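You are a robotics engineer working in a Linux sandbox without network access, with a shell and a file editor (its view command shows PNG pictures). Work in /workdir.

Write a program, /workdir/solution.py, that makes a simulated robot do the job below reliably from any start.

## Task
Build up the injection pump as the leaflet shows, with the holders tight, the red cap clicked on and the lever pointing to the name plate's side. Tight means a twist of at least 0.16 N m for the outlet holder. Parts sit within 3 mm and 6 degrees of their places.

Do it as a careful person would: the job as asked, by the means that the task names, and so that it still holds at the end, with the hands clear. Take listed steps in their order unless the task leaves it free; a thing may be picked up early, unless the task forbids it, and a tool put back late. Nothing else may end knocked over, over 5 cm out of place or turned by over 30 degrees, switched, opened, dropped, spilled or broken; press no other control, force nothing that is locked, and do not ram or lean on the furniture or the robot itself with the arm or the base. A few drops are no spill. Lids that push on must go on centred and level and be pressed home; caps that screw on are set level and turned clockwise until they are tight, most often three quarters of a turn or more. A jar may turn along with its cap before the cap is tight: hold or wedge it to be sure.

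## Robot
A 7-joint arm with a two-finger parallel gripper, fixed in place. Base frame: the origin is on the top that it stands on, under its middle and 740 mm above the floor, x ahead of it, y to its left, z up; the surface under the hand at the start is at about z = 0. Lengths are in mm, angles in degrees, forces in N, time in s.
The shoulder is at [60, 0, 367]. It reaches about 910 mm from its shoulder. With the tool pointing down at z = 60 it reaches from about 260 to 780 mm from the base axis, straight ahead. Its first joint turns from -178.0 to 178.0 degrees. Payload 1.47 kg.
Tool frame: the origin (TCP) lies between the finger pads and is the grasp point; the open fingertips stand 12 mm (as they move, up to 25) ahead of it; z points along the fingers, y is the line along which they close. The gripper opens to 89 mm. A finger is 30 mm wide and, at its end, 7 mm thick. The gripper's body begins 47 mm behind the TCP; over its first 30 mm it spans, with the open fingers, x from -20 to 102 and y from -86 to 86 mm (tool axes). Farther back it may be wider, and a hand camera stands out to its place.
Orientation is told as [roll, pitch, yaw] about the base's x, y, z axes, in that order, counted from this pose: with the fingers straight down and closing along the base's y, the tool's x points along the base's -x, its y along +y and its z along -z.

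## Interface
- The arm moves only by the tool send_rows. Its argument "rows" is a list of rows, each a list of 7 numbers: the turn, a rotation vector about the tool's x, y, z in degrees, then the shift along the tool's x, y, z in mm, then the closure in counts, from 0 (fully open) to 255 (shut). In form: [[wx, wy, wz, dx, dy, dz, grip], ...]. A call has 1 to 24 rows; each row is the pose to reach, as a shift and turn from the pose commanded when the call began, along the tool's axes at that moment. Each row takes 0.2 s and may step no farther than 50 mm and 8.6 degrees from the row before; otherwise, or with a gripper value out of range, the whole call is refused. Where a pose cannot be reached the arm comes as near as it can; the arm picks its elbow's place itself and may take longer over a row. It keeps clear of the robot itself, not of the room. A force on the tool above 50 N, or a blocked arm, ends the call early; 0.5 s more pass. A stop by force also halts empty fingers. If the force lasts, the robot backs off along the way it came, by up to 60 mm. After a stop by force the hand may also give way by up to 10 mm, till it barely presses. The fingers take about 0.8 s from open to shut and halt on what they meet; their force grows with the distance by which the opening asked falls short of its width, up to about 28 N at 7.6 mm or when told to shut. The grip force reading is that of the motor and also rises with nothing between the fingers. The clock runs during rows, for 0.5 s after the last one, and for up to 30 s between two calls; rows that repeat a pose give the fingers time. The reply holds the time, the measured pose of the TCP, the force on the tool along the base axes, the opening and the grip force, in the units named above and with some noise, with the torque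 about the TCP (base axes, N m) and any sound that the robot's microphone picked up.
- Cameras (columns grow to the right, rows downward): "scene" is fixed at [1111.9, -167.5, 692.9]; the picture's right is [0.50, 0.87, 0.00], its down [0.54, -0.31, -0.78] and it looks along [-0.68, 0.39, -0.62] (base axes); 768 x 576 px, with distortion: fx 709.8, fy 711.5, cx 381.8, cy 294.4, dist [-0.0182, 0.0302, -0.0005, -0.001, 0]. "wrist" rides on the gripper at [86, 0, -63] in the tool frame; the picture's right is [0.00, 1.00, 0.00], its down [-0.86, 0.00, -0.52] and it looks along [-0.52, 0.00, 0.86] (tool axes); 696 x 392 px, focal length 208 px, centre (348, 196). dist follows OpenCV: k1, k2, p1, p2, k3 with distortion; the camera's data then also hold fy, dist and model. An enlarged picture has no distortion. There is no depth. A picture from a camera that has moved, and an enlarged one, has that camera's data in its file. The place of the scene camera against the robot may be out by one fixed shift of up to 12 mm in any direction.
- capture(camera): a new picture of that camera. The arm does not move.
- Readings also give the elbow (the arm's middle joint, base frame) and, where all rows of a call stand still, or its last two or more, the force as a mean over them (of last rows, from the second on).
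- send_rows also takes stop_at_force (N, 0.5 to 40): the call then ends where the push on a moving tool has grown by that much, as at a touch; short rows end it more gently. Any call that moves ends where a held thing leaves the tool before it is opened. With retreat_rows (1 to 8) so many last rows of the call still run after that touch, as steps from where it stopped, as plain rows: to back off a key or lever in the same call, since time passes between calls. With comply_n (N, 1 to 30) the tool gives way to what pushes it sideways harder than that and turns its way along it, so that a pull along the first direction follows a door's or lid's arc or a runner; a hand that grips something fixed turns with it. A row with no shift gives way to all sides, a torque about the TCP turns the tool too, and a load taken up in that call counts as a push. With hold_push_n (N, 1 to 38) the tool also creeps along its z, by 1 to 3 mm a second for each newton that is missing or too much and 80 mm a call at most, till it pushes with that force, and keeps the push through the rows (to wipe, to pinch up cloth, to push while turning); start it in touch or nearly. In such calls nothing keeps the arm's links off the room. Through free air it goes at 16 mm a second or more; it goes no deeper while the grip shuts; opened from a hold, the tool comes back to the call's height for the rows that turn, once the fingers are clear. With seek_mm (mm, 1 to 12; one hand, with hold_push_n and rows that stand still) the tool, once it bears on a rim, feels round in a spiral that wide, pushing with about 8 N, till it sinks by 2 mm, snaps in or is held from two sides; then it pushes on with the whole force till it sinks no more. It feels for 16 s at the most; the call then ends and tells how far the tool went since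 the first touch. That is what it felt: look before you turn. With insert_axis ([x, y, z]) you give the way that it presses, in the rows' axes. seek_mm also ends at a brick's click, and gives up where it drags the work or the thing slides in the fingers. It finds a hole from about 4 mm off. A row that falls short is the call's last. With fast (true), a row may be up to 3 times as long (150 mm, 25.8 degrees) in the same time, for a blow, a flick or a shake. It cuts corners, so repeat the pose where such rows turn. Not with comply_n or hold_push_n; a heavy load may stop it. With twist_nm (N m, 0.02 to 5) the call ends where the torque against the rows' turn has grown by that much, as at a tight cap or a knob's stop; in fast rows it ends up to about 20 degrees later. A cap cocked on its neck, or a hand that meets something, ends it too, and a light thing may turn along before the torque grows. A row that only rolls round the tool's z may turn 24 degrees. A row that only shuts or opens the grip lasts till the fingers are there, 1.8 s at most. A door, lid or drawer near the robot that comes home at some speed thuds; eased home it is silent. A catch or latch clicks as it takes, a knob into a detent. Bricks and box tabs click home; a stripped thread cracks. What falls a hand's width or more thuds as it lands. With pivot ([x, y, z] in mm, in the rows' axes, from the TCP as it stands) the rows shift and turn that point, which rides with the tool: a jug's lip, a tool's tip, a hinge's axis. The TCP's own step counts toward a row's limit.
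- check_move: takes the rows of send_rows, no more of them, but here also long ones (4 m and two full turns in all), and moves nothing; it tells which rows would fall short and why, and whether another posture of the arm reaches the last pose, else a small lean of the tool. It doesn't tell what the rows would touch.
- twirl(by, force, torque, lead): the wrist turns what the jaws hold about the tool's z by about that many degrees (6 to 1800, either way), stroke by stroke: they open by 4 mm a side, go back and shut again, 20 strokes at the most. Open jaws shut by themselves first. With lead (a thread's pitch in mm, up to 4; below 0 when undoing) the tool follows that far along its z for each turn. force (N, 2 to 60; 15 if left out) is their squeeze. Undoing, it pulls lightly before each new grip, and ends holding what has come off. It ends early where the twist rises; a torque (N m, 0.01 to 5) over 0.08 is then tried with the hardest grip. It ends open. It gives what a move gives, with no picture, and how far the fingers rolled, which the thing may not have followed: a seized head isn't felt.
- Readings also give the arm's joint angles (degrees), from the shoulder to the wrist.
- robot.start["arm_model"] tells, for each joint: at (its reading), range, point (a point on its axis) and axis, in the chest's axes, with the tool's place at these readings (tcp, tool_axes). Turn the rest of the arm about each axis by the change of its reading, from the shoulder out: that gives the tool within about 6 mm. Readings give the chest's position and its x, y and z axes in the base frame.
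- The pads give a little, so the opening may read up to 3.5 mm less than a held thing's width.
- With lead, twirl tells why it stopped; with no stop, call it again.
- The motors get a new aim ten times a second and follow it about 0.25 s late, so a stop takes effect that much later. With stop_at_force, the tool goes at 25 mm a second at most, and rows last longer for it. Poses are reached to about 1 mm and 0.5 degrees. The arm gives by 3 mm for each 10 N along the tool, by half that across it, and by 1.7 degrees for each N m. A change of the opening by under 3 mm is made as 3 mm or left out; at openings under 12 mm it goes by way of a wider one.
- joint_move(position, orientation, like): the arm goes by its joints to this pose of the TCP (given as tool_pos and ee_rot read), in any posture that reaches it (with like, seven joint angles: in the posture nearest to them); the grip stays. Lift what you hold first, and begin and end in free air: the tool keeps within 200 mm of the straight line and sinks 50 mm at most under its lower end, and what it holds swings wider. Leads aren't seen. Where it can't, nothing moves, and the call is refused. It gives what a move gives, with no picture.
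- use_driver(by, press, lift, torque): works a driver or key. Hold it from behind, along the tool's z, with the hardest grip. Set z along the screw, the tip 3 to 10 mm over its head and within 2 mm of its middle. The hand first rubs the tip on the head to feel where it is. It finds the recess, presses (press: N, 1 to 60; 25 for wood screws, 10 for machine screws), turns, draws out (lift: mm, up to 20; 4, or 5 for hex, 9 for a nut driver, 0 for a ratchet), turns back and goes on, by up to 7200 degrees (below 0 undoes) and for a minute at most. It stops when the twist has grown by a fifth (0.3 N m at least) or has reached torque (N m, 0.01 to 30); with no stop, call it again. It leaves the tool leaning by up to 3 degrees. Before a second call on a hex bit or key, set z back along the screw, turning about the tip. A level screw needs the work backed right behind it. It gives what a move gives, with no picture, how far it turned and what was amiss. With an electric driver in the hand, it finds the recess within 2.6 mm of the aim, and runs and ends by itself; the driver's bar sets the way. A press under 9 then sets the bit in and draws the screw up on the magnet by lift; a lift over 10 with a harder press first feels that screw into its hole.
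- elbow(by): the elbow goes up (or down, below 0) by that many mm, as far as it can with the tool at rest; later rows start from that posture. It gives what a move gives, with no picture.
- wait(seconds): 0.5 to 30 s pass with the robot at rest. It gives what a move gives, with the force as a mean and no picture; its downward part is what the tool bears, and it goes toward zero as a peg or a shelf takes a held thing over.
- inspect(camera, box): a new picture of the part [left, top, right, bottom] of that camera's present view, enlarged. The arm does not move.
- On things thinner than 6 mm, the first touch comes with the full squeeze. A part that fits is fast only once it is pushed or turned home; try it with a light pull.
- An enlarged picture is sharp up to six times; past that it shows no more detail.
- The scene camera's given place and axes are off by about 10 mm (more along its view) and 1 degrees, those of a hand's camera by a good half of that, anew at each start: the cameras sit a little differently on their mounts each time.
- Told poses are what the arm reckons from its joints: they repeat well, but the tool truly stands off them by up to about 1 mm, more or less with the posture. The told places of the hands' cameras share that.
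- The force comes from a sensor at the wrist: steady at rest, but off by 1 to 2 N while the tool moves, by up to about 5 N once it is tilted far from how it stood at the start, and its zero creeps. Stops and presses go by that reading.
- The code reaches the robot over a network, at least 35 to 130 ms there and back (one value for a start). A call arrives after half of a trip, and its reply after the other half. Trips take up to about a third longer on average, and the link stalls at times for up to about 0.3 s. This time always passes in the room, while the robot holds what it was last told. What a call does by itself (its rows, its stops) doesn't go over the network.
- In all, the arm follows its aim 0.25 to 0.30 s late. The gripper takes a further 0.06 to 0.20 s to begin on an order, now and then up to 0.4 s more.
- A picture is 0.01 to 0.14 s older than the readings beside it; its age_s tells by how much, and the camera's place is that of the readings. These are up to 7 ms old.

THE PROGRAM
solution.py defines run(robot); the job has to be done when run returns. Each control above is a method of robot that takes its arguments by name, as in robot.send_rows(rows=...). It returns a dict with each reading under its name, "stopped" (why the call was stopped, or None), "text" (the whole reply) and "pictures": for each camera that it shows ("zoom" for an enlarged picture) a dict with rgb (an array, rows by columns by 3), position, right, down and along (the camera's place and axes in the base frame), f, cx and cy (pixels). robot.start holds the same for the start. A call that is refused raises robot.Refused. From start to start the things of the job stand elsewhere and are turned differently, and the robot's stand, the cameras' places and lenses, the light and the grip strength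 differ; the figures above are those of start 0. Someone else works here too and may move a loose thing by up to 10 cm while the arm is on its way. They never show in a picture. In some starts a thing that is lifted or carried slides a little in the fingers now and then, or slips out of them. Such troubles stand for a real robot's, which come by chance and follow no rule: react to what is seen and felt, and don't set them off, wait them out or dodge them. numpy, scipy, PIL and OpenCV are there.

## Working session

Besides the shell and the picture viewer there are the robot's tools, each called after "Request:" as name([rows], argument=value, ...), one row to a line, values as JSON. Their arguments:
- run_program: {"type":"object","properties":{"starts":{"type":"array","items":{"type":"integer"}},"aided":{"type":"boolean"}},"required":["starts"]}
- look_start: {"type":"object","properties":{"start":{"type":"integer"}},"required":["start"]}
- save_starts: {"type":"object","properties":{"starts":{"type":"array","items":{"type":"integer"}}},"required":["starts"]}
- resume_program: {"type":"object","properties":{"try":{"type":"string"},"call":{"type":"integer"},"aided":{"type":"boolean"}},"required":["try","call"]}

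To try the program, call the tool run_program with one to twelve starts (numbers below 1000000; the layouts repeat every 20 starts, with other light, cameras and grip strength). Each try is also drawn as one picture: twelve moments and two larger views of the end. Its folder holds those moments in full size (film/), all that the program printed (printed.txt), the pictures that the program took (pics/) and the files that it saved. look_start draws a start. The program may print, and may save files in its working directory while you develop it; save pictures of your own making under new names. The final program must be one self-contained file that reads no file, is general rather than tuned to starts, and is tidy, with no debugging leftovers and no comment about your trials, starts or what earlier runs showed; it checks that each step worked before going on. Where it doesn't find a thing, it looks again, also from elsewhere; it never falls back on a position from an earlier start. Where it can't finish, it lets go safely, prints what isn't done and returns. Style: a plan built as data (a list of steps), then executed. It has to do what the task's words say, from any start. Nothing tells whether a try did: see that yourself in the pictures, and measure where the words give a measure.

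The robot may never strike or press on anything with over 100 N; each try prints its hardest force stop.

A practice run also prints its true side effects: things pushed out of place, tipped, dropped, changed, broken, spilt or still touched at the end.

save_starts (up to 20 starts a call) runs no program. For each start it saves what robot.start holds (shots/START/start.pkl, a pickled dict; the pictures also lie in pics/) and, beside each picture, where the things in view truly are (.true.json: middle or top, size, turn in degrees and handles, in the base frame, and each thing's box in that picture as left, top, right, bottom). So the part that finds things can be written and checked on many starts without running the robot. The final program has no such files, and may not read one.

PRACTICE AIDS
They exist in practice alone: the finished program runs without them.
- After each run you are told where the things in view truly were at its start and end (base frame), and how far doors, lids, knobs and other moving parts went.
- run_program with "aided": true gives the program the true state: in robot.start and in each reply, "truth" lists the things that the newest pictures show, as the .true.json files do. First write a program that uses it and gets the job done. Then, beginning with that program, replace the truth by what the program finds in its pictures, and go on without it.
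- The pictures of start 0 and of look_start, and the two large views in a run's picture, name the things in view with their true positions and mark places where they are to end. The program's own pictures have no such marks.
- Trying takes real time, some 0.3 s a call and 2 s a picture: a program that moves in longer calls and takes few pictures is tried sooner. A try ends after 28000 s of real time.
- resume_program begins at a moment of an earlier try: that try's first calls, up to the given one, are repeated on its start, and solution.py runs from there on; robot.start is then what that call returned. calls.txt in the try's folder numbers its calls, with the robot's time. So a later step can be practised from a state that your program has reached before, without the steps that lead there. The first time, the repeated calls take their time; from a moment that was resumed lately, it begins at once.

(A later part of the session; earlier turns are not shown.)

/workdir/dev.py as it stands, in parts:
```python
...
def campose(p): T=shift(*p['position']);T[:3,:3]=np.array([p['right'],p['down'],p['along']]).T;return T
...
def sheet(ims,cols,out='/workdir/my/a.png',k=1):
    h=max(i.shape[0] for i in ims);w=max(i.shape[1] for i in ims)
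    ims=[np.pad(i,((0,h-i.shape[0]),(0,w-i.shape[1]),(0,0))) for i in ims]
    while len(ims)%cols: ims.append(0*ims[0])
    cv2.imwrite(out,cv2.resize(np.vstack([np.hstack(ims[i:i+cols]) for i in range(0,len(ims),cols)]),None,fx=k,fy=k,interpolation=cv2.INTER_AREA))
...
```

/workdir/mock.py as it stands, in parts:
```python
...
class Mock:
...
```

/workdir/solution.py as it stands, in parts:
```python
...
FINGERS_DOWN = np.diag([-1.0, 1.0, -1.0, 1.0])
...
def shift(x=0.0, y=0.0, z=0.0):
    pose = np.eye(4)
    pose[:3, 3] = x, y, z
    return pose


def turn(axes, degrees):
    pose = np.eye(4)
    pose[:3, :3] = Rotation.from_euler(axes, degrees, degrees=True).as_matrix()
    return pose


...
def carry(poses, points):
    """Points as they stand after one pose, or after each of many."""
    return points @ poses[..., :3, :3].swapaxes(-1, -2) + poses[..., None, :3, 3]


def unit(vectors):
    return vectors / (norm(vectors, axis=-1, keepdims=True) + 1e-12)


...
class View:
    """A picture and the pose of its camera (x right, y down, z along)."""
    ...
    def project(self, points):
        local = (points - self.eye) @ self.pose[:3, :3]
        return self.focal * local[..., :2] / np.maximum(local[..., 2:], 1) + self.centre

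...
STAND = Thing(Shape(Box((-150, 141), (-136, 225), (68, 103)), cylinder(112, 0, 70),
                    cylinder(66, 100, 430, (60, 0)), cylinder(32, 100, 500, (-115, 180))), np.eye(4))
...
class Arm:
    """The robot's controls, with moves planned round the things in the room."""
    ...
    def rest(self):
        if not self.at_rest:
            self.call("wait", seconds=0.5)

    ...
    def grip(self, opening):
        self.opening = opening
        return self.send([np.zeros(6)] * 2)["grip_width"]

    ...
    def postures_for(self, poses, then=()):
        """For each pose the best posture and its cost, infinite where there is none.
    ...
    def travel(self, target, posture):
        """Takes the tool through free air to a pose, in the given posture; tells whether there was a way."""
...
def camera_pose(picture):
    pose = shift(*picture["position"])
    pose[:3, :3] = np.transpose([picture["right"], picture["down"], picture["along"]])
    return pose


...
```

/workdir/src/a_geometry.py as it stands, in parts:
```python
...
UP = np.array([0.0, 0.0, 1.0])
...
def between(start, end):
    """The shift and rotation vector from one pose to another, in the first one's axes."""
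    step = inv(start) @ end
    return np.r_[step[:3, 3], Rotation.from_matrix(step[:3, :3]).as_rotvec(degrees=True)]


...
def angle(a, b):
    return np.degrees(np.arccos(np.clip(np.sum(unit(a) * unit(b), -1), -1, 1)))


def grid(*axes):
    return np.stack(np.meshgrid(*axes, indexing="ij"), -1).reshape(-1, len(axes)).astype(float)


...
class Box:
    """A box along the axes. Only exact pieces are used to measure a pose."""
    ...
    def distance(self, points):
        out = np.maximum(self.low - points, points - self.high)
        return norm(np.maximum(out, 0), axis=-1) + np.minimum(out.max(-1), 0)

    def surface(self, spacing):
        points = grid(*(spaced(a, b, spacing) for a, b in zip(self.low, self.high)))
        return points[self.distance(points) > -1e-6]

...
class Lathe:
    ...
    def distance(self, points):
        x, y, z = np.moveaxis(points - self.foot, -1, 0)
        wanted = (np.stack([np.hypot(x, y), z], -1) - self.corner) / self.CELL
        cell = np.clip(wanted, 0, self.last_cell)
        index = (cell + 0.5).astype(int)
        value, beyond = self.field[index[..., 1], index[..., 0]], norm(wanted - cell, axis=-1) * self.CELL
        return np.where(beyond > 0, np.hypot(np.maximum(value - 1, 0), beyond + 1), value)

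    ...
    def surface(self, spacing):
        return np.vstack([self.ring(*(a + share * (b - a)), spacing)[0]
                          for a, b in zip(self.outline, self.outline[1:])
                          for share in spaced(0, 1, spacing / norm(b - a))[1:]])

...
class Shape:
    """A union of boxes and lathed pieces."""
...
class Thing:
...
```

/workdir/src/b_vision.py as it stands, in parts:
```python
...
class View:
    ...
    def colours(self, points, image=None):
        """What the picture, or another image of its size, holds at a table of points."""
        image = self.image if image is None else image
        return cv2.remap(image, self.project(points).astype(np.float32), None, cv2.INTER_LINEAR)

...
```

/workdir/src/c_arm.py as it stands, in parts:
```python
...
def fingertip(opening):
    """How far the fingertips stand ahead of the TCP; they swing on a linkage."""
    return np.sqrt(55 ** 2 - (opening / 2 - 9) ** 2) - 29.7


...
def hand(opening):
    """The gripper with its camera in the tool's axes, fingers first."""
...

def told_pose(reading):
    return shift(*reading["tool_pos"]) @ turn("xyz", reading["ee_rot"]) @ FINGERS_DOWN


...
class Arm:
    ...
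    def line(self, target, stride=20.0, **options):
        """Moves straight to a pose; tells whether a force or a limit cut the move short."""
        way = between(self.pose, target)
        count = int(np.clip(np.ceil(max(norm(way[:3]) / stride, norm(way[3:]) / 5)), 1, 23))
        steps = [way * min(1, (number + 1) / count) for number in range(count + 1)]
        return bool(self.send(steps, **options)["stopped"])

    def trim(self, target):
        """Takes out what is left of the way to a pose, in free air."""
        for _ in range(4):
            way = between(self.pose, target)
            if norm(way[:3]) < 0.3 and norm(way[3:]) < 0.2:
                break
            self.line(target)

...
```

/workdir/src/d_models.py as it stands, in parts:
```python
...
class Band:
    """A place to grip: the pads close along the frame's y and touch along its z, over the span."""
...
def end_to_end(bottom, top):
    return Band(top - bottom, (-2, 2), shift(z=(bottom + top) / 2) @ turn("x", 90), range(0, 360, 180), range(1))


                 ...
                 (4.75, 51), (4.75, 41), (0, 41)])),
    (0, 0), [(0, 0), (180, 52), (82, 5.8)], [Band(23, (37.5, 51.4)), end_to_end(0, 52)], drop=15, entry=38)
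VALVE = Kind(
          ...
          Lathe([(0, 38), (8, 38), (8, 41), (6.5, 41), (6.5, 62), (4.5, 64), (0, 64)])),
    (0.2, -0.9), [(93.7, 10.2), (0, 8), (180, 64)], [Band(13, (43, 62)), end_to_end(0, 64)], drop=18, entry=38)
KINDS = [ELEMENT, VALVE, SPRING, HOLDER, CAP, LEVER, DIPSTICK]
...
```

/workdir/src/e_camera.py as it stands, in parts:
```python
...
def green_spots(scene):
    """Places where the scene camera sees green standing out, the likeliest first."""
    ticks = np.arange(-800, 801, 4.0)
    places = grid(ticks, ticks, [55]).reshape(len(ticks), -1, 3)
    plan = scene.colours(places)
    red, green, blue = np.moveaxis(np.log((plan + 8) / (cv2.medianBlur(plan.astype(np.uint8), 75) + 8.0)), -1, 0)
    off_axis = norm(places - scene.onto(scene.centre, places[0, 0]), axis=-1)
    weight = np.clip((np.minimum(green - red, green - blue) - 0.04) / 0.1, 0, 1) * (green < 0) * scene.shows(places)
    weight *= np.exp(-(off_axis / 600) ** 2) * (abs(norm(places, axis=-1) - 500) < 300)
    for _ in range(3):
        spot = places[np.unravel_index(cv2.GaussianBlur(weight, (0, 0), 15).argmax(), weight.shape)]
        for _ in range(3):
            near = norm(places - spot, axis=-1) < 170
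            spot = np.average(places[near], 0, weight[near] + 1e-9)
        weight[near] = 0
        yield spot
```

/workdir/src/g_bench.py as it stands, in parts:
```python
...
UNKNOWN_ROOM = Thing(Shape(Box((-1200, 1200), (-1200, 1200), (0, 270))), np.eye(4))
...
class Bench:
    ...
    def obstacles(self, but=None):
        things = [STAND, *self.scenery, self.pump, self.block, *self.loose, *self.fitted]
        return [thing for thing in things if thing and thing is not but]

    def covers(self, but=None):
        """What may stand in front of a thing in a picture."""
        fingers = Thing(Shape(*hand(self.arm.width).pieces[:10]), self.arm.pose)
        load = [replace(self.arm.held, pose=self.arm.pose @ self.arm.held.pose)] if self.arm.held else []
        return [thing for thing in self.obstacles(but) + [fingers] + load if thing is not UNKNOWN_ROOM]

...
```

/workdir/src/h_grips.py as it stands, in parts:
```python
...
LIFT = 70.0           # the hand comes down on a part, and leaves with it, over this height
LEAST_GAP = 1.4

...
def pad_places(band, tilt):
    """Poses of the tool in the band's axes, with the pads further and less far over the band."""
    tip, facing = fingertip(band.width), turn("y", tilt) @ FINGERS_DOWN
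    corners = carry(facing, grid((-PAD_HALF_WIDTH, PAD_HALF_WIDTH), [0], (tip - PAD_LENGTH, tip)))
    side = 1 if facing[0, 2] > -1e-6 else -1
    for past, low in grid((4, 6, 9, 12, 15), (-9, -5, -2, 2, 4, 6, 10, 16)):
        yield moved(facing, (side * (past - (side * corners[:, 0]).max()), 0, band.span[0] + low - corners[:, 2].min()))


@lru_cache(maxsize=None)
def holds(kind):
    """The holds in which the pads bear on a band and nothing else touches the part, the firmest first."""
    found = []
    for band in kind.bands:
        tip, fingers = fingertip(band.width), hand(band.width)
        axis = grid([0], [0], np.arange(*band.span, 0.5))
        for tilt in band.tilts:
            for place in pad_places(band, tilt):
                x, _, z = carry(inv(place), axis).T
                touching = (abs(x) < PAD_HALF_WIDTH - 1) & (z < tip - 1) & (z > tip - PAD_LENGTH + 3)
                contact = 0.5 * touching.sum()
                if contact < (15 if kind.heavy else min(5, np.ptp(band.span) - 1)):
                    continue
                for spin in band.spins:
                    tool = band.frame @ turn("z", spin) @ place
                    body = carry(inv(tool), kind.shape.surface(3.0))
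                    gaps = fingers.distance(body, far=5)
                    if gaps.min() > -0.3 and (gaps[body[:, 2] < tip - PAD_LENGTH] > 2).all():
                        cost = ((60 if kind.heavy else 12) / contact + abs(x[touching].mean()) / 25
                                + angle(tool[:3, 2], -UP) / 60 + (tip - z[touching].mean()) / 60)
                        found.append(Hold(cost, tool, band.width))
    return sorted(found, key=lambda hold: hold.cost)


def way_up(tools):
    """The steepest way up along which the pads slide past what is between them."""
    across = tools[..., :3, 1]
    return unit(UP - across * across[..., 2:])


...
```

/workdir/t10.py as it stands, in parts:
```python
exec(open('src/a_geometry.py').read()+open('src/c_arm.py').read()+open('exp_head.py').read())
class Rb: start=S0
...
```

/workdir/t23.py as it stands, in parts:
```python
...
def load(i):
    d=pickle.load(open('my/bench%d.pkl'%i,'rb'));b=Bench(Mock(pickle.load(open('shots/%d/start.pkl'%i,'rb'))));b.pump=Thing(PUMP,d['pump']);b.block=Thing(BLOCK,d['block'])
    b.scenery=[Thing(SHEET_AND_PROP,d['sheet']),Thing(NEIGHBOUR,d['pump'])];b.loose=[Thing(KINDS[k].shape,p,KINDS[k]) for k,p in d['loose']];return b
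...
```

```bash
cd /workdir; cat dev.py rec.py mock.py t20.py t23.py t24.py exp.py
```

```text
import pickle,time,json,glob,os,sys
for f in sorted(glob.glob('/workdir/src/[a-y]_*.py')): exec(compile(open(f).read(),f,'exec'))
np.set_printoptions(precision=2,suppress=True,linewidth=190)
def campose(p): T=shift(*p['position']);T[:3,:3]=np.array([p['right'],p['down'],p['along']]).T;return T
def overlay(view,things,exact=False,k=1,im=None):
    im=cv2.resize(view.image[...,::-1].clip(0,255).astype(np.uint8),None,fx=k,fy=k,interpolation=cv2.INTER_CUBIC) if im is None else im
    for t in things:
        _,px,_=view.outline(t.shape,t.pose,max(1.2,4/k/view.scale(t.middle)),exact)
        for u in px:
            if abs(u).max()<5000: cv2.circle(im,tuple(np.round(((u+.5)*k-.5)*16).astype(int).tolist()),10,(0,255,0),-1,cv2.LINE_AA,4)
    return im
def sheet(ims,cols,out='/workdir/my/a.png',k=1):
    h=max(i.shape[0] for i in ims);w=max(i.shape[1] for i in ims)
    ims=[np.pad(i,((0,h-i.shape[0]),(0,w-i.shape[1]),(0,0))) for i in ims]
    while len(ims)%cols: ims.append(0*ims[0])
    cv2.imwrite(out,cv2.resize(np.vstack([np.hstack(ims[i:i+cols]) for i in range(0,len(ims),cols)]),None,fx=k,fy=k,interpolation=cv2.INTER_AREA))
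MOUNT0=np.eye(4);MOUNT0[:3,:3]=np.array([[0,1,0],[-.8556,0,-.5176],[-.5176,0,.8556]]).T;MOUNT0[:3,3]=86,0,-63
def oldview(f):
    p=pickle.load(open(f,'rb'));return View(p,told_pose(p)@MOUNT0@twist([3.269,0.784,8.275,-0.181,0.322,0.099]))
def truth(i):
    T=json.load(open('/workdir/shots/%d/pics/000_scene.true.json'%(i%20)))['things']
    for t in json.load(open('/workdir/shots/%d/pics/000_wrist.true.json'%(i%20)))['things']:
        if not any(u['name']==t['name'] and norm(np.subtract(u['centre'],t['centre']))<3 for u in T): T.append(t)
    return T
def trueblock(i):
    T=truth(i);V=[t for t in T if 'valve' in t['name']];c=np.mean([t['centre'] for t in V],0);assert len(V)==3
    return shift(*c[:2])@turn('z',V[0]['yaw'])@shift(0,-25)
def record(run):
    f=open(glob.glob('/workdir/runs/%s*/record.pkl'%run)[0],'rb');out=[]
    while True:
        try: out.append(pickle.load(f))
        except EOFError: break
    for n,k,r in out:
        if isinstance(r,dict):
            for p in r['pictures'].values(): p['png']=p.pop('rgb')
    return out
def unpack(r): return dict(r,pictures={c:dict(p,rgb=cv2.imdecode(p['png'],1)) for c,p in r['pictures'].items()})
class End(BaseException): pass
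class Replay:
    class Refused(Exception): pass
    def __init__(s,run,stop=10**9): s.rec=record(run); s.start=unpack(s.rec[0][2]); s.n=0; s.stop=stop
    def __getattr__(s,name):
        def f(**k):
            s.n+=1
            if s.n>=min(len(s.rec),s.stop): raise End()
            n,_,r=s.rec[s.n]
            if n!=name: raise End('diverged at %d: %s for %s'%(s.n,name,n))
            if isinstance(r,str): raise s.Refused(r)
            return unpack(r)
        return f
def pictures(run,mount=None):
    rec=record(run);s=rec[0][2];mount=inv(told_pose(s))@campose(s['pictures']['wrist']) if mount is None else mount;last=s;out=[]
    for i,(n,k,r) in enumerate(rec):
        if isinstance(r,dict) and 'tool_pos' in r: last=r
        if n=='inspect': v=View(unpack(r)['pictures']['zoom'],told_pose(last)@mount);v.call=i;v.tool=told_pose(last);v.width=last['grip_width'];out.append(v)
    return out
NAMES={'pumping element':ELEMENT,'delivery valve':VALVE,'delivery spring':SPRING,'outlet holder':HOLDER,'breather cap':CAP,'speed lever':LEVER,'dipstick':DIPSTICK}
def setpose(b,v): b.arm.reading=dict(b.arm.reading,tool_pos=v.tool[:3,3],ee_rot=Rotation.from_matrix((v.tool@FINGERS_DOWN)[:3,:3]).as_euler('xyz',degrees=True),grip_width=v.width)
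def compare(parts,i):
    T=[t for t in truth(i) if t['name'] in NAMES];out=[];left=list(parts);worst=0
    for t in T:
        c=[p for p in left if p.kind is NAMES[t['name']] and norm(p.middle-t['centre'])<8]
        if c: left.remove(c[0]);worst=max(worst,norm(c[0].middle-t['centre']))
        else: out.append('MISS %s %s'%(t['name'],t['centre']))
    return out+['EXTRA %s %s tilt %.0f'%(p.kind.name,p.middle.round(),angle(p.pose[:3,2],UP)) for p in left]+['worst %.1f'%worst]
def truepump(i):
    """nominal pump pose from the block and the known stand offsets"""
    B=trueblock(i);yaw=np.degrees(np.arctan2(B[1,0],B[0,0]));return B,yaw

import pickle as _pk, time as _tm
class Recorder:
    def __init__(s,robot):
        s.r=robot; s.start=robot.start; s.Refused=robot.Refused; s.f=open('record.pkl','wb'); s.n=0; s.put('start',{},robot.start)
    def put(s,name,k,r):
        if isinstance(r,dict):
            r=dict(r); r['pictures']={c:dict(p,rgb=cv2.imencode('.png',p['rgb'])[1]) for c,p in (r.get('pictures') or {}).items()}
        _pk.dump((name,k,r),s.f); s.f.flush()
    def __getattr__(s,name):
        def f(**k):
            s.n+=1
            try: r=getattr(s.r,name)(**k)
            except s.Refused as e: s.put(name,k,str(e)); raise
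            s.put(name,k,r); return r
        return f
np.set_printoptions(precision=2,suppress=True,linewidth=170)
"""Kinematic stand-in for the robot, for offline planner tests."""
class Mock:
    class Refused(Exception): pass
    def __init__(s,start):
        s.start=start; s.k=Kinematics(start); s.q=np.array(start['joint angles'],float); s.T=told_pose(start); s.w=88.8; s.block=0; s.t=0; s.n=0
    def reply(s,**k):
        s.n+=1
        return dict(stopped=None,text='',time=s.t,tool_pos=s.T[:3,3].tolist(),ee_rot=Rotation.from_matrix((s.T@FINGERS_DOWN)[:3,:3]).as_euler('xyz',degrees=True).tolist(),contact_force=[0,0,0],torque=[0,0,0],grip_width=s.w,grasp_force=0,**{'joint angles':s.q.tolist()},**k)
    def wait(s,seconds): s.t+=seconds+.5; return s.reply()
    def joint_move(s,position,orientation,like):
        s.t+=1+abs(s.q-like).max()/60; s.T=shift(*position)@turn('xyz',orientation)@FINGERS_DOWN; s.q=np.array(like); return s.reply()
    def send_rows(s,rows,**k):
        s.t+=.2*len(rows)+.5; s.T=s.T@twist(np.roll(rows[-1][:6],3)); s.w=max(s.block,88.9*(1-rows[-1][6]/255))
        q,u=s.k.solve(s.T[None],s.q[None],12); s.q=q[0]; return s.reply()
    def twirl(s,**k): r=s.reply(); r['stopped']='x'; return r
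from dev import *
for run in sorted(glob.glob('runs/01[45]_*%s/calib.pkl'%(sys.argv[1] if len(sys.argv)>1 else ''))):
    run=run.split('/')[1];i=int(run.split('start')[1]);m,P=pickle.load(open('runs/%s/calib.pkl'%run,'rb'));VV=pictures(run,m);V=VV[-13:-1]
    b=Bench(Replay(run));b.pump=Thing(PUMP,P);B=trueblock(i);b.block=Thing(BLOCK,B);b.loose=[Thing(k.shape,B@p,k) for k,p in STATIONS]
    view=VV[-1];feet = [P @ shift(x, y) @ SHEET_LEAN for x, y in grid(range(-50, 111, 40), range(90, 211, 30))]
    _, pose = best_of(search(view, SHEET, spun(SHEET, foot, range(-14, 15, 2)), 25, 4.0) for foot in feet)
    sc, pose = search(view, SHEET, spun(SHEET, pose, range(-2, 3)), 12, 3.0)
    b.scenery=[Thing(SHEET_AND_PROP,pose),Thing(NEIGHBOUR,P)]
    pts=carry(P,grid(range(-100,150,5),range(-170,-65,5),[0]))[None];w=np.median(V[4].colours(pts)[V[4].shows(pts)],0);t=time.time();LOG.clear()
    for v,spot in zip(V,carry(P,SURVEY_SPOTS)):
        v.image=(v.image*w.mean()/w).astype(np.float32);setpose(b,v);b.scan(v,spot,135)
    print(run,'%.2f'%sc,compare(b.loose,i),'%.0fs'%(time.time()-t),len({id(l[0]) for l in LOG}))
    pickle.dump(dict(pump=P,block=B,sheet=pose,loose=[(KINDS.index(p.kind),p.pose) for p in b.loose]),open('my/bench%d.pkl'%(i%20),'wb'))
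    if len(sys.argv)>1: print('   ',' '.join('%s %.2f/%.2f'%(l[1].kind.name[-4:],l[2].edges,l[2].colour) for l in LOG if l[1] in b.loose))
    if len(sys.argv)>1:
        for pt,p,s,c,w in LOG:
            if s.edges>.3: print(pt.round(),p.kind.name,p.middle.round(),'tilt %.0f sh %.2f len %.0f e %.2f c %.2f'%(angle(p.pose[:3,2],UP),s.shown,s.length,s.edges,s.colour),c,'%.0f'%w,'*'*(p in b.loose))
from dev import *
exec(open('mock.py').read())
def load(i):
    d=pickle.load(open('my/bench%d.pkl'%i,'rb'));b=Bench(Mock(pickle.load(open('shots/%d/start.pkl'%i,'rb'))));b.pump=Thing(PUMP,d['pump']);b.block=Thing(BLOCK,d['block'])
    b.scenery=[Thing(SHEET_AND_PROP,d['sheet']),Thing(NEIGHBOUR,d['pump'])];b.loose=[Thing(KINDS[k].shape,p,KINDS[k]) for k,p in d['loose']];return b
if __name__=='__main__':
  for i in map(int,sys.argv[1:]):
    b=load(i);pl=Planner(b);a=b.arm;out=[];t0=time.time()
    for step in PLAN:
        k=step.kind;goal=Goal([b.pump.pose@step.seat],sorted({0,k.drop/2,k.drop}),k.entry+22);t=time.time();best=None;bound=np.inf
        for part in [p for p in b.loose if p.kind is k]:
            r=pl.pickup(part,goal,bound)
            if r: best=part,*r;bound=r[0].cost;break
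        if not best: out.append('NONE %s r%.0f (%.0fs)'%(step.name,norm(part.middle[:2]),time.time()-t));b.loose.remove(part);b.fitted.append(Thing(k.shape,goal.poses[0],k));continue
        part,ap,w=best;a.robot.block=0;a.grip(ap.opening);ok=a.travel(ap.above,ap.posture);b.loose.remove(part);hold=inv(part.pose)@ap.tool;a.held=Thing(k.shape,inv(hold),k);a.robot.block=w;a.grip(0)
        put=pl.deliveries(k,hold[None],w,goal)[0];ok2=put and a.travel(put.above,put.posture);a.held=None;b.fitted.append(Thing(k.shape,goal.poses[0],k))
        out.append('%s %.1f %.0f/%.0f%s%s %.0fs'%(k.name.split()[-1][:3],ap.cost,angle(ap.tool[:3,2],-UP),angle(hold[:3,2],-UP),'' if ok else ' NOWAY','' if ok2 else ' NOWAY2',time.time()-t))
    print(i,' | '.join(out))
from t23 import *
from collections import Counter
def why(i,kind,r):
    b=load(i);pl=Planner(b);part=min([p for p in b.loose if p.kind is kind],key=lambda p:abs(norm(p.middle[:2])-r));print('==',i,kind.name,part.middle,inv(b.pump.pose)[:3]@np.r_[part.middle,1])
    rows={}
    for w in {x.width for x in kind.bands}:
        H=[h for h in holds(kind) if h.width==w];T=(part.pose@kind.turns@np.array([h.tool for h in H])[:,None]);th=np.repeat([round(angle(h.tool[:3,2],-UP)) for h in H],T.shape[1]);T=T.reshape(-1,4,4)
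        g=pl.gaps(T,w,round(w+5),LIFT,b.obstacles(part));ok=g.min(0)>LEAST_GAP
        for t in sorted(set(th)):
            I=np.flatnonzero(ok&(th==t))
            if len(I)>150: I=np.random.choice(I,150,False)
            n=np.isfinite(b.arm.postures_for(moved(T[I],LIFT*way_up(T[I])),[T[I]])[1]).sum() if len(I) else 0
            if (g[0][th==t]>LEAST_GAP).any(): print(' w%.0f th%d: table %d room %d ik %d/%d'%(w,t,(g[0][th==t]>LEAST_GAP).sum(),(ok&(th==t)).sum(),n,len(I)),end=';')
        print()
if __name__=='__main__':
    why(7,DIPSTICK,474);why(7,VALVE,810);why(0,LEVER,230);why(1,LEVER,855);why(4,ELEMENT,819);why(4,HOLDER,577)
    k=load(0).arm.kinematics;print(k.low,k.high)
def run(robot):
    a=Arm(robot,lambda:[STAND]);s=robot.start['pictures']['scene'];C=camera_pose(s);v=View(s,C);p=C[:3,3]+C[:3,2]*640+[0,0,60];d=unit((p-C[:3,3])*[1,1,0])
    for name,spin in (('face',0),('side',90)):
        T=shift(*p)@turn('ZYZ',(np.degrees(np.arctan2(d[1],d[0])),-28,spin))@FINGERS_DOWN;q,c=a.postures_for(T[None]);print(q,c);a.travel(T,q[0])
        for w in ((39,20,66) if spin==0 else (39,)):
            a.grip(w);a.rest();u=v.project(carry(a.pose,np.array([[0,0,-70.]])))[0];r=robot.inspect(camera='scene',box=[float(x) for x in(max(u[0]-170,0),max(u[1]-127,0),u[0]+170,u[1]+127)])['pictures']['zoom']
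            _pk.dump((r,a.pose,a.reading['grip_width']),open('%s%d.pkl'%(name,w),'wb'))
```

View /workdir/start0/pics/000_scene.png

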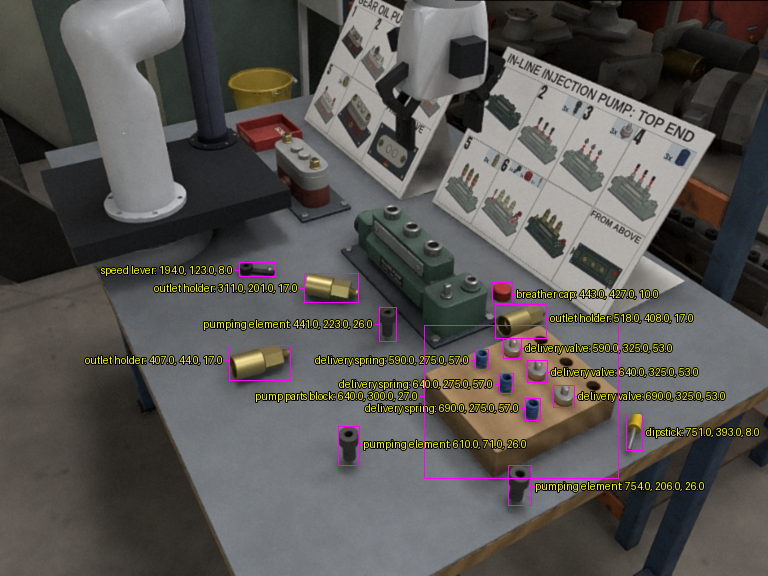

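```bash
cd /workdir; cat > exp.py <<'EOF'
def run(robot):
    a=Arm(robot,lambda:[STAND]);s=robot.start['pictures']['scene'];C=camera_pose(s);v=View(s,C);p=C[:3,3]+C[:3,2]*720+[0,0,20];d=unit((p-C[:3,3])*[1,1,0])
    for name,spins in (('face',(0,180)),):
        for tilt in (-35,-28,-20,-10,0):
            T=np.array([shift(*p)@turn('ZYZ',(np.degrees(np.arctan2(d[1],d[0])),tilt,spin))@FINGERS_DOWN for spin in spins]);q,c=a.postures_for(T);print(p,tilt,q,c)
            if np.isfinite(c).any(): break
        i=0 if np.isfinite(c[0]) else 1
        a.travel(T[i],q[i])
        for w in (39,20,66):
            a.grip(w);a.rest();u=v.project(carry(a.pose,np.array([[0,0,-70.]])))[0];u=np.clip(u,(150,113),(768-150,576-113))
            if not hasattr(robot,'inspect'): continue
            r=robot.inspect(camera='scene',box=[float(x) for x in(u[0]-150,u[1]-112.5,u[0]+150,u[1]+112.5)])['pictures']['zoom']
            _pk.dump((r,a.pose,a.reading['grip_width']),open('%s%d.pkl'%(name,w),'wb'))
EOF
cat > /tmp/m.py <<'EOF'
import sys;sys.path.insert(0,'/workdir')
from dev import *
exec(open('mock.py').read());exec(open('exp.py').read())
run(Mock(pickle.load(open('shots/0/start.pkl','rb'))))
EOF
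python /tmp/m.py; cat src/[a-y]_*.py rec.py exp.py > solution.py
```

```text
[623.16 115.1  266.07] -35 [[   3.06   54.71    0.     46.28   19.27  108.43   34.36]
 [   2.69   54.6     0.86   46.5    18.66  108.18 -145.43]] [206.04 186.48]
```

```bash
cd /workdir; sed -i 's/(-35,-28,-20,-10,0)/(38,30,20,10,0)/; s/C\[:3,2\]\*720+\[0,0,20\]/C[:3,2]*700+[0,0,-30]/' exp.py; python /tmp/m.py; cat src/[a-y]_*.py rec.py exp.py > solution.py
```

```text
[636.74 107.25 228.48] 38 [[ 15.02  18.21   0.32 119.02 -63.64  29.34  98.9 ]
 [ 15.34  18.19  -0.05 119.05 -63.67  29.22 -81.05]] [146.57  88.32]
```

Request:
run_program(starts=[0])

```text
start 0: the program ran to its end; ended at 14 s after 11 calls; force stops 0; side effects: none; picture: runs/017_start0/film.png
truly, at the start (base frame, mm): pumping element middle [610.0, 71.0, 26.0], turned 35.0 degrees; delivery valve middle [590.0, 325.0, 53.0], turned 0.0 degrees; delivery spring middle [590.0, 275.0, 57.0], turned 0.0 degrees; pumping element middle [754.0, 206.0, 26.0], turned 20.0 degrees; delivery valve middle [640.0, 325.0, 53.0], turned 0.0 degrees; delivery spring middle [640.0, 275.0, 57.0], turned 0.0 degrees; pumping element middle [441.0, 223.0, 26.0], turned -107.0 degrees; delivery valve middle [690.0, 325.0, 53.0], turned 0.0 degrees; delivery spring middle [690.0, 275.0, 57.0], turned 0.0 degrees; dipstick middle [751.0, 393.0, 8.0], turned -147.0 degrees; speed lever middle [194.0, 123.0, 8.0], turned 140.0 degrees; outlet holder middle [407.0, 44.0, 17.0], turned 89.0 degrees; outlet holder middle [311.0, 201.0, 17.0], turned 50.0 degrees; outlet holder middle [518.0, 408.0, 17.0], turned 94.0 degrees; breather cap middle [443.0, 427.0, 10.0], turned -33.0 degrees; pump parts block middle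 [640.0, 300.0, 27.0], turned 0.0 degrees
truly, at the end (base frame, mm): pumping element middle [610.0, 71.0, 26.0], turned 35.0 degrees; delivery valve middle [590.0, 325.0, 53.0], turned 0.0 degrees; delivery spring middle [590.0, 275.0, 57.0], turned 0.0 degrees; pumping element middle [754.0, 206.0, 26.0], turned 20.0 degrees; delivery valve middle [640.0, 325.0, 53.0], turned 0.0 degrees; delivery spring middle [640.0, 275.0, 57.0], turned 0.0 degrees; pumping element middle [441.0, 223.0, 26.0], turned -107.0 degrees; delivery valve middle [690.0, 325.0, 53.0], turned 0.0 degrees; delivery spring middle [690.0, 275.0, 57.0], turned 0.0 degrees; dipstick middle [751.0, 393.0, 8.0], turned -147.0 degrees; speed lever middle [194.0, 123.0, 8.0], turned 140.0 degrees; outlet holder middle [407.0, 44.0, 17.0], turned 89.0 degrees; outlet holder middle [311.0, 201.0, 17.0], turned 50.0 degrees; outlet holder middle [518.0, 408.0, 17.0], turned 94.0 degrees; breather cap middle [443.0, 427.0, 10.0], turned -33.0 degrees; pump parts block middle [640.0, 300.0, 27.0], turned 0.0 degrees
[636.74 107.25 228.48] 38 [[ 15.02  18.21   0.32 119.02 -63.64  29.34  98.9 ]
 [ 15.34  18.19  -0.05 119.05 -63.67  29.22 -81.05]] [146.57  88.32]
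```

```bash
cd /workdir; cat > t25.py <<'EOF'
from dev import *
ims=[]
for w in (20,39,66):
    r,T,gw=pickle.load(open('runs/017_start0/face%d.pkl'%w,'rb'));v=View(r,campose(r));print(gw,r['rgb'].shape)
    ys=np.arange(-110,110,.3);zs=np.arange(-200,45,.3)
    P=carry(T,grid([0],zs,ys)[:,[0,2,1]]).reshape(len(zs),len(ys),3)
    im=v.colours(P,r['rgb'].astype(np.float32)/255)**.5*255
    im=im[...,::-1].astype(np.uint8).copy()
    for p in hand(round(gw)).pieces:
        a=((p.low[1]+110)/.3,(p.low[2]+200)/.3);b=((p.high[1]+110)/.3,(p.high[2]+200)/.3)
        cv2.rectangle(im,tuple(map(int,a)),tuple(map(int,b)),(0,255,0),1)
    for y in range(-100,101,20): cv2.putText(im,str(y),(int((y+110)/.3)-10,810),0,.4,(0,0,255))
    for z in range(-180,41,20): cv2.putText(im,str(z),(0,int((z+200)/.3)+4),0,.4,(0,0,255))
    ims.append(im)
sheet(ims,3,k=.9)
EOF
python t25.py
```

```text
19.9 (576, 768, 3)
39.1 (576, 768, 3)
66.3 (576, 768, 3)
```

View /workdir/my/a.png

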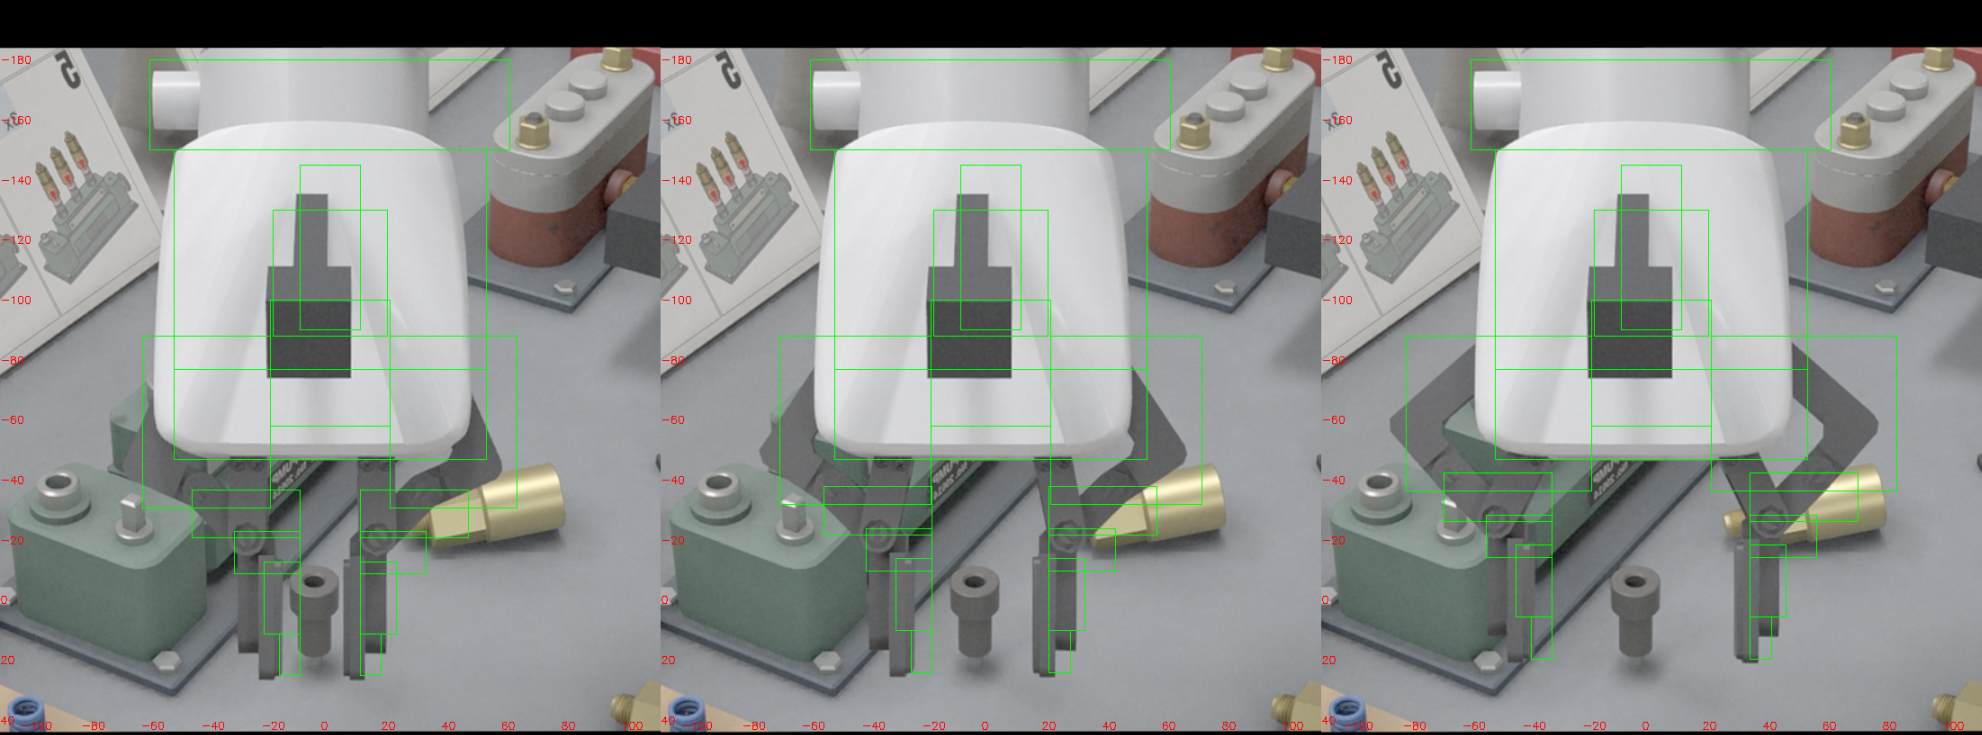

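```bash
cd /workdir; cat > t25.py <<'EOF'
from dev import *
ims=[]
for w in (20,66):
    r,T,gw=pickle.load(open('runs/017_start0/face%d.pkl'%w,'rb'));v=View(r,campose(r));print(gw,fingertip(gw))
    c=.14;ys=np.arange(-20,100,c);zs=np.arange(-95,35,c)
    P=carry(T,grid([0],zs+1,ys-5.7)[:,[0,2,1]]).reshape(len(zs),len(ys),3)
    im=v.colours(P,r['rgb'].astype(np.float32)/255)**.45*255
    im=im[...,::-1].astype(np.uint8).copy()
    for y in range(-20,101,10): x=int((y+20)/c);cv2.line(im,(x,0),(x,1000),(0,200,0),1);cv2.putText(im,str(y),(x,920),0,.5,(0,0,255))
    for z in range(-90,41,10): x=int((z+95)/c);cv2.line(im,(0,x),(1000,x),(0,200,0),1);cv2.putText(im,str(z),(0,x),0,.5,(0,0,255))
    ims.append(im)
sheet(ims,2,k=.9)
EOF
python t25.py
```

```text
19.9 25.291794842503545
66.3 19.714345083184096
```

View /workdir/my/a.png

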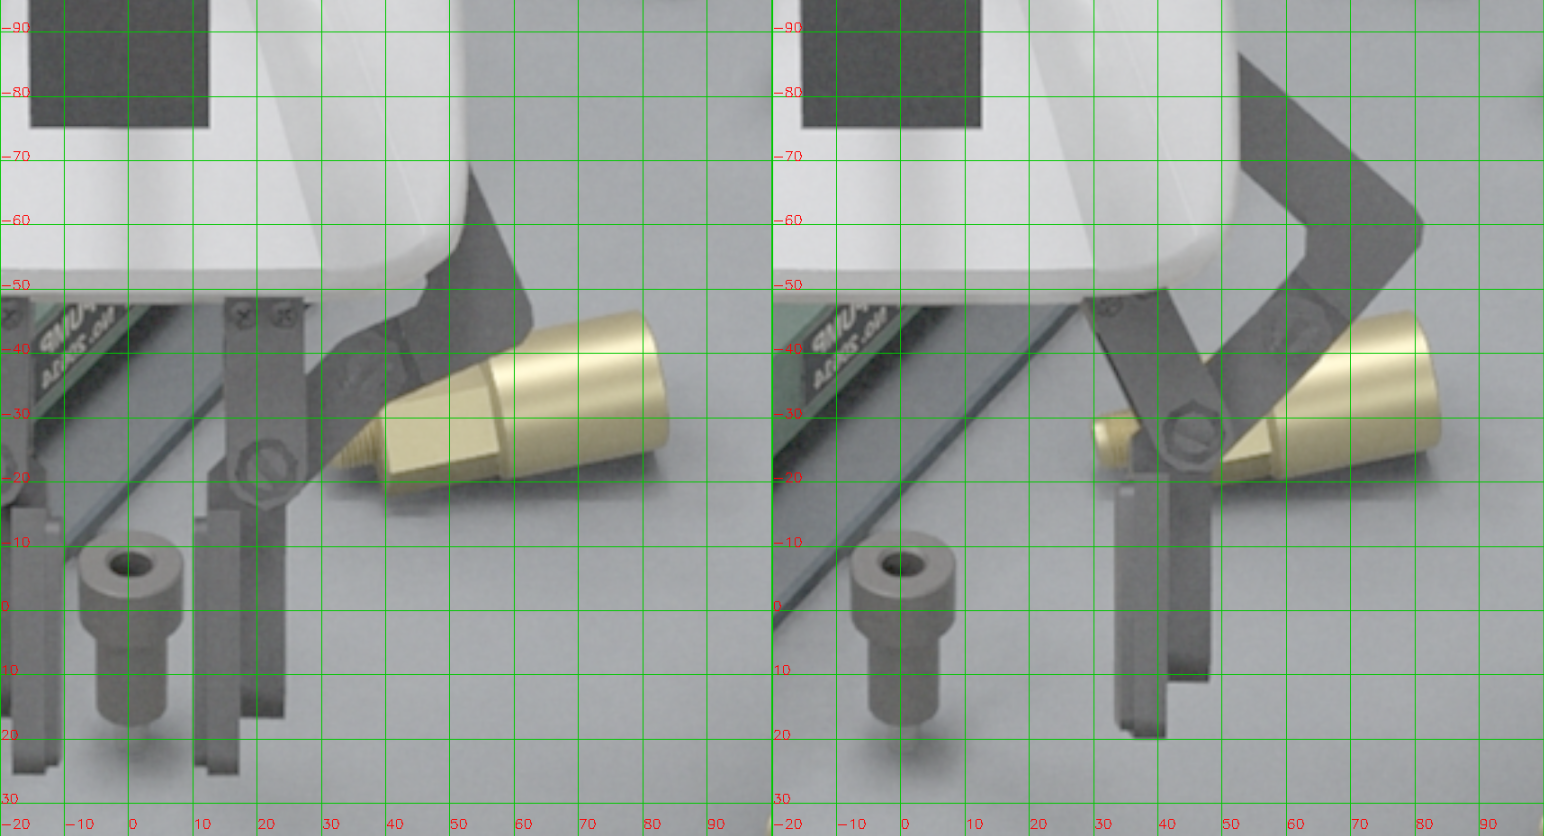

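```bash
cd /workdir; python - <<'EOF'
import re
def sub(f,a,b):
    s=open(f).read(); assert a in s,(f,a); open(f,'w').write(s.replace(a,b,1))
s=open('src/c_arm.py').read()
i=s.index('@lru_cache(maxsize=None)\ndef hand(opening)');j=s.index('def told_pose')
s=s[:i]+'''@lru_cache(maxsize=None)
def fingers(opening):
    """The two fingers in the tool's axes, their ends first."""
    half, tip = opening / 2, fingertip(opening)
    finger = [(15, half, half + 7, tip - 41, tip), (11, half + 7, half + 14, tip - 44, tip - 8.5),
              (12, half + 4, half + 19, tip - 70, tip - 40), (12, half + 19, half + 31, tip - 70, tip - 47),
              (12, half + 31, half + 42, tip - 70, tip - 56), (12, 20, 54 + 0.42 * opening, -80, tip - 62)]
    return Shape(*(Box((-x, x), (side * inner, side * outer), (back, front))
                   for x, inner, outer, back, front in finger for side in (-1, 1)))


@lru_cache(maxsize=None)
def hand(opening):
    """The fingers with the gripper's body and its camera."""
    return Shape(*fingers(opening).pieces,
                 Box((-22, 22), (-52, 52), (-77, -47)), Box((-38, 38), (-52, 52), (-150, -77)),
                 Box((-60, -30), (-19, 19), (-130, -88)), Box((72, 108), (-18, 18), (-100, -58)),
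                 Box((30, 85), (-10, 10), (-145, -90)), Box((-40, 40), (-56, 56), (-180, -150)))


@lru_cache(maxsize=None)
def hand_points(opening):
    """Points on the hand, and the room that each needs; only the fingers' ends may come close."""
    pieces = hand(opening).pieces
    ends = np.vstack([piece.surface(5.5) for piece in pieces[:4]])
    rest = np.vstack([piece.surface(13) for piece in pieces[4:]])
    return np.vstack([ends, rest]), np.r_[np.zeros(len(ends)), np.full(len(rest), 2.5)]


'''+s[j:]
s=s.replace('''        for _ in range(4):
            way = between(self.pose, target)
            if norm(way[:3]) < 0.3 and norm(way[3:]) < 0.2:''','''        for _ in range(3):
            way = between(self.pose, target)
            if norm(way[:3]) < 0.5 and norm(way[3:]) < 0.3:''')
open('src/c_arm.py','w').write(s)
sub('src/g_bench.py','''        fingers = Thing(Shape(*hand(self.arm.width).pieces[:10]), self.arm.pose)
        load = [replace(self.arm.held, pose=self.arm.pose @ self.arm.held.pose)] if self.arm.held else []
        return [thing for thing in self.obstacles(but) + [fingers] + load if thing is not UNKNOWN_ROOM]''',
'''        carried = [Thing(fingers(self.arm.width), np.eye(4)), self.arm.held]
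        return ([thing for thing in self.obstacles(but) if thing is not UNKNOWN_ROOM]
                + [replace(thing, pose=self.arm.pose @ thing.pose) for thing in carried if thing and thing is not but])''')
sub('src/h_grips.py','grid((4, 6, 9, 12, 15), (-9, -5, -2, 2, 4, 6, 10, 16))','grid((3.5, 5, 7, 10, 15, 20, 26), (-9, -5, -2, 2, 4, 6, 10, 16))')
sub('src/h_grips.py','tip, fingers = fingertip(band.width), hand(band.width)','tip, jaws = fingertip(band.width), hand(band.width)')
sub('src/h_grips.py','fingers.distance(body','jaws.distance(body')
sub('src/h_grips.py','LEAST_GAP = 1.4','LEAST_GAP = 1.2')
sub('src/d_models.py','[Band(23, (37.5, 51.4)), end_to_end(0, 52)]','[Band(23, (37.5, 51.4)), Band(16, (11, 37.5))]')
sub('src/d_models.py','[Band(13, (43, 62)), end_to_end(0, 64)]','[Band(13, (43, 62)), end_to_end(0, 64)]')
EOF
cat > /tmp/h.py <<'EOF'
import sys;sys.path.insert(0,'/workdir')
from dev import *
from collections import Counter
for k in KINDS:
    t=time.time();H=holds(k);print(k.name,len(H),'%.1fs'%(time.time()-t),sorted(Counter((h.width,round(angle(h.tool[:3,2],-UP))) for h in H).items())[:0],H[0].cost,H[-1].cost)
print(len(hand_points(30)[0]))
EOF
python /tmp/h.py; export OMP_NUM_THREADS=1; (timeout 550 python t23.py 0 1 2 3 > /tmp/a.txt &  timeout 550 python t23.py 4 5 6 7 8 > /tmp/b.txt; wait); cat /tmp/a.txt /tmp/b.txt
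```

```text
pumping element 534 0.8s [] 1.0029781004203995 5.672818904915174
delivery valve 387 0.2s [] 1.1684801708137742 5.6243555522467865
delivery spring 749 0.4s [] 0.775597148039447 5.672818904915174
outlet holder 545 0.5s [] 2.6431128727486106 7.239938870481058
red cap 598 0.3s [] 0.8767175962187188 5.219887326791844
lever 2566 2.0s [] 0.5127796877219868 5.861321493124961
dipstick 568 0.4s [] 0.81908085731263 5.579573169720605
1640
0 ele 2.9 0/0 4s | ele 2.9 0/0 3s | ele 3.4 0/0 6s | val 3.9 0/0 4s | val 4.0 0/0 3s | val 4.0 0/0 3s | spr 2.8 0/0 2s | spr 2.9 0/0 1s | spr 2.9 0/0 1s | hol 6.3 16/90 7s | hol 6.1 22/75 6s | hol 6.6 22/75 8s | lev 6.8 45/45 5s | cap 3.3 0/0 1s | NONE dipstick r848 (1s)
1 ele 3.4 0/0 4s | ele 2.9 0/0 4s | ele 2.9 0/0 2s | val 3.9 0/0 3s | val 4.0 0/0 4s | val 4.0 0/0 4s | spr 2.8 0/0 1s | spr 2.9 0/0 1s | spr 2.9 0/0 1s | hol 6.4 6/90 5s | hol 6.4 21/75 9s | hol 5.9 37/60 6s | NONE lever r855 (1s) | cap 3.6 0/0 2s | NONE dipstick r810 (1s)
2 ele 3.3 0/0 4s | ele 2.9 0/0 3s | ele 3.3 0/0 2s | val 3.9 0/0 3s | val 4.1 0/0 4s | val 4.5 0/0 5s | spr 2.8 0/0 1s | spr 2.9 0/0 1s | spr 3.0 0/0 1s | hol 8.7 26/75 5s | hol 6.7 22/75 8s | hol 6.0 21/75 6s | lev 3.7 0/0 1s | cap 3.2 0/0 1s | NONE dipstick r809 (0s)
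3 ele 5.7 7/75 9s | ele 3.1 0/0 2s | ele 5.3 45/45 13s | val 4.1 0/0 3s | val 4.2 0/0 4s | val 5.2 15/15 6s | spr 2.9 0/0 1s | spr 3.0 0/0 1s | spr 3.7 15/15 9s | hol 6.1 36/60 6s | hol 6.4 22/75 7s | hol 6.0 22/75 5s | lev 3.9 0/0 1s | cap 3.0 0/0 1s | NONE dipstick r615 (1s)
4 ele 3.3 0/0 6s | ele 2.9 0/0 4s | NONE pumping element 3 r819 (0s) | val 3.9 0/0 4s | val 4.0 0/0 3s | val 4.0 0/0 3s | spr 2.8 0/0 1s | spr 2.9 0/0 1s | spr 2.9 0/0 1s | hol 6.3 6/90 6s | hol 10.9 26/75 3s | hol 5.9 15/75 4s | lev 3.5 0/0 3s | cap 3.0 0/0 1s | NONE dipstick r784 (1s)
5 ele 3.5 0/0 9s | ele 2.9 0/0 3s | ele 4.7 30/30 18s | val 4.0 0/0 4s | val 4.1 0/0 4s | val 5.1 15/15 6s | spr 2.8 0/0 1s | spr 2.9 0/0 1s | spr 3.0 0/0 2s | hol 5.9 37/60 7s | hol 6.1 21/75 8s | NONE outlet holder 3 r580 (1s) | lev 4.3 0/0 1s | cap 2.8 0/0 1s | dip 6.4 63/30 6s
6 ele 3.1 0/0 3s | ele 2.9 0/0 4s | ele 3.8 15/15 15s | val 3.9 0/0 4s | val 4.0 0/0 4s | val 4.0 0/0 4s | spr 2.8 0/0 1s | spr 2.9 0/0 1s | spr 2.9 0/0 1s | hol 7.0 26/75 6s | hol 6.0 22/75 6s | hol 5.8 21/75 6s | lev 4.1 0/0 2s | cap 3.4 1/0 2s | NONE dipstick r571 (1s)
7 ele 3.1 0/0 3s | ele 2.9 0/0 3s | ele 5.8 45/45 12s | val 4.1 0/0 3s | val 4.1 0/0 4s | val 5.1 15/15 6s | spr 2.8 0/0 1s | spr 2.9 0/0 1s | spr 3.5 0/0 5s | hol 6.2 22/75 6s | hol 7.3 37/60 7s | hol 5.9 37/60 5s | lev 3.5 0/0 1s | cap 3.1 0/0 1s | NONE dipstick r474 (1s)
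8 ele 3.1 0/0 2s | ele 4.0 15/15 15s | ele 3.0 0/0 3s | val 3.9 0/0 3s | val 4.0 0/0 3s | val 4.0 0/0 3s | spr 2.8 0/0 1s | spr 2.9 0/0 1s | spr 2.9 0/0 1s | hol 7.1 15/90 3s | hol 6.3 22/75 6s | hol 5.8 15/75 4s | lev 3.5 0/0 1s | cap 2.9 0/0 1s | dip 2.6 1/0 1s
```

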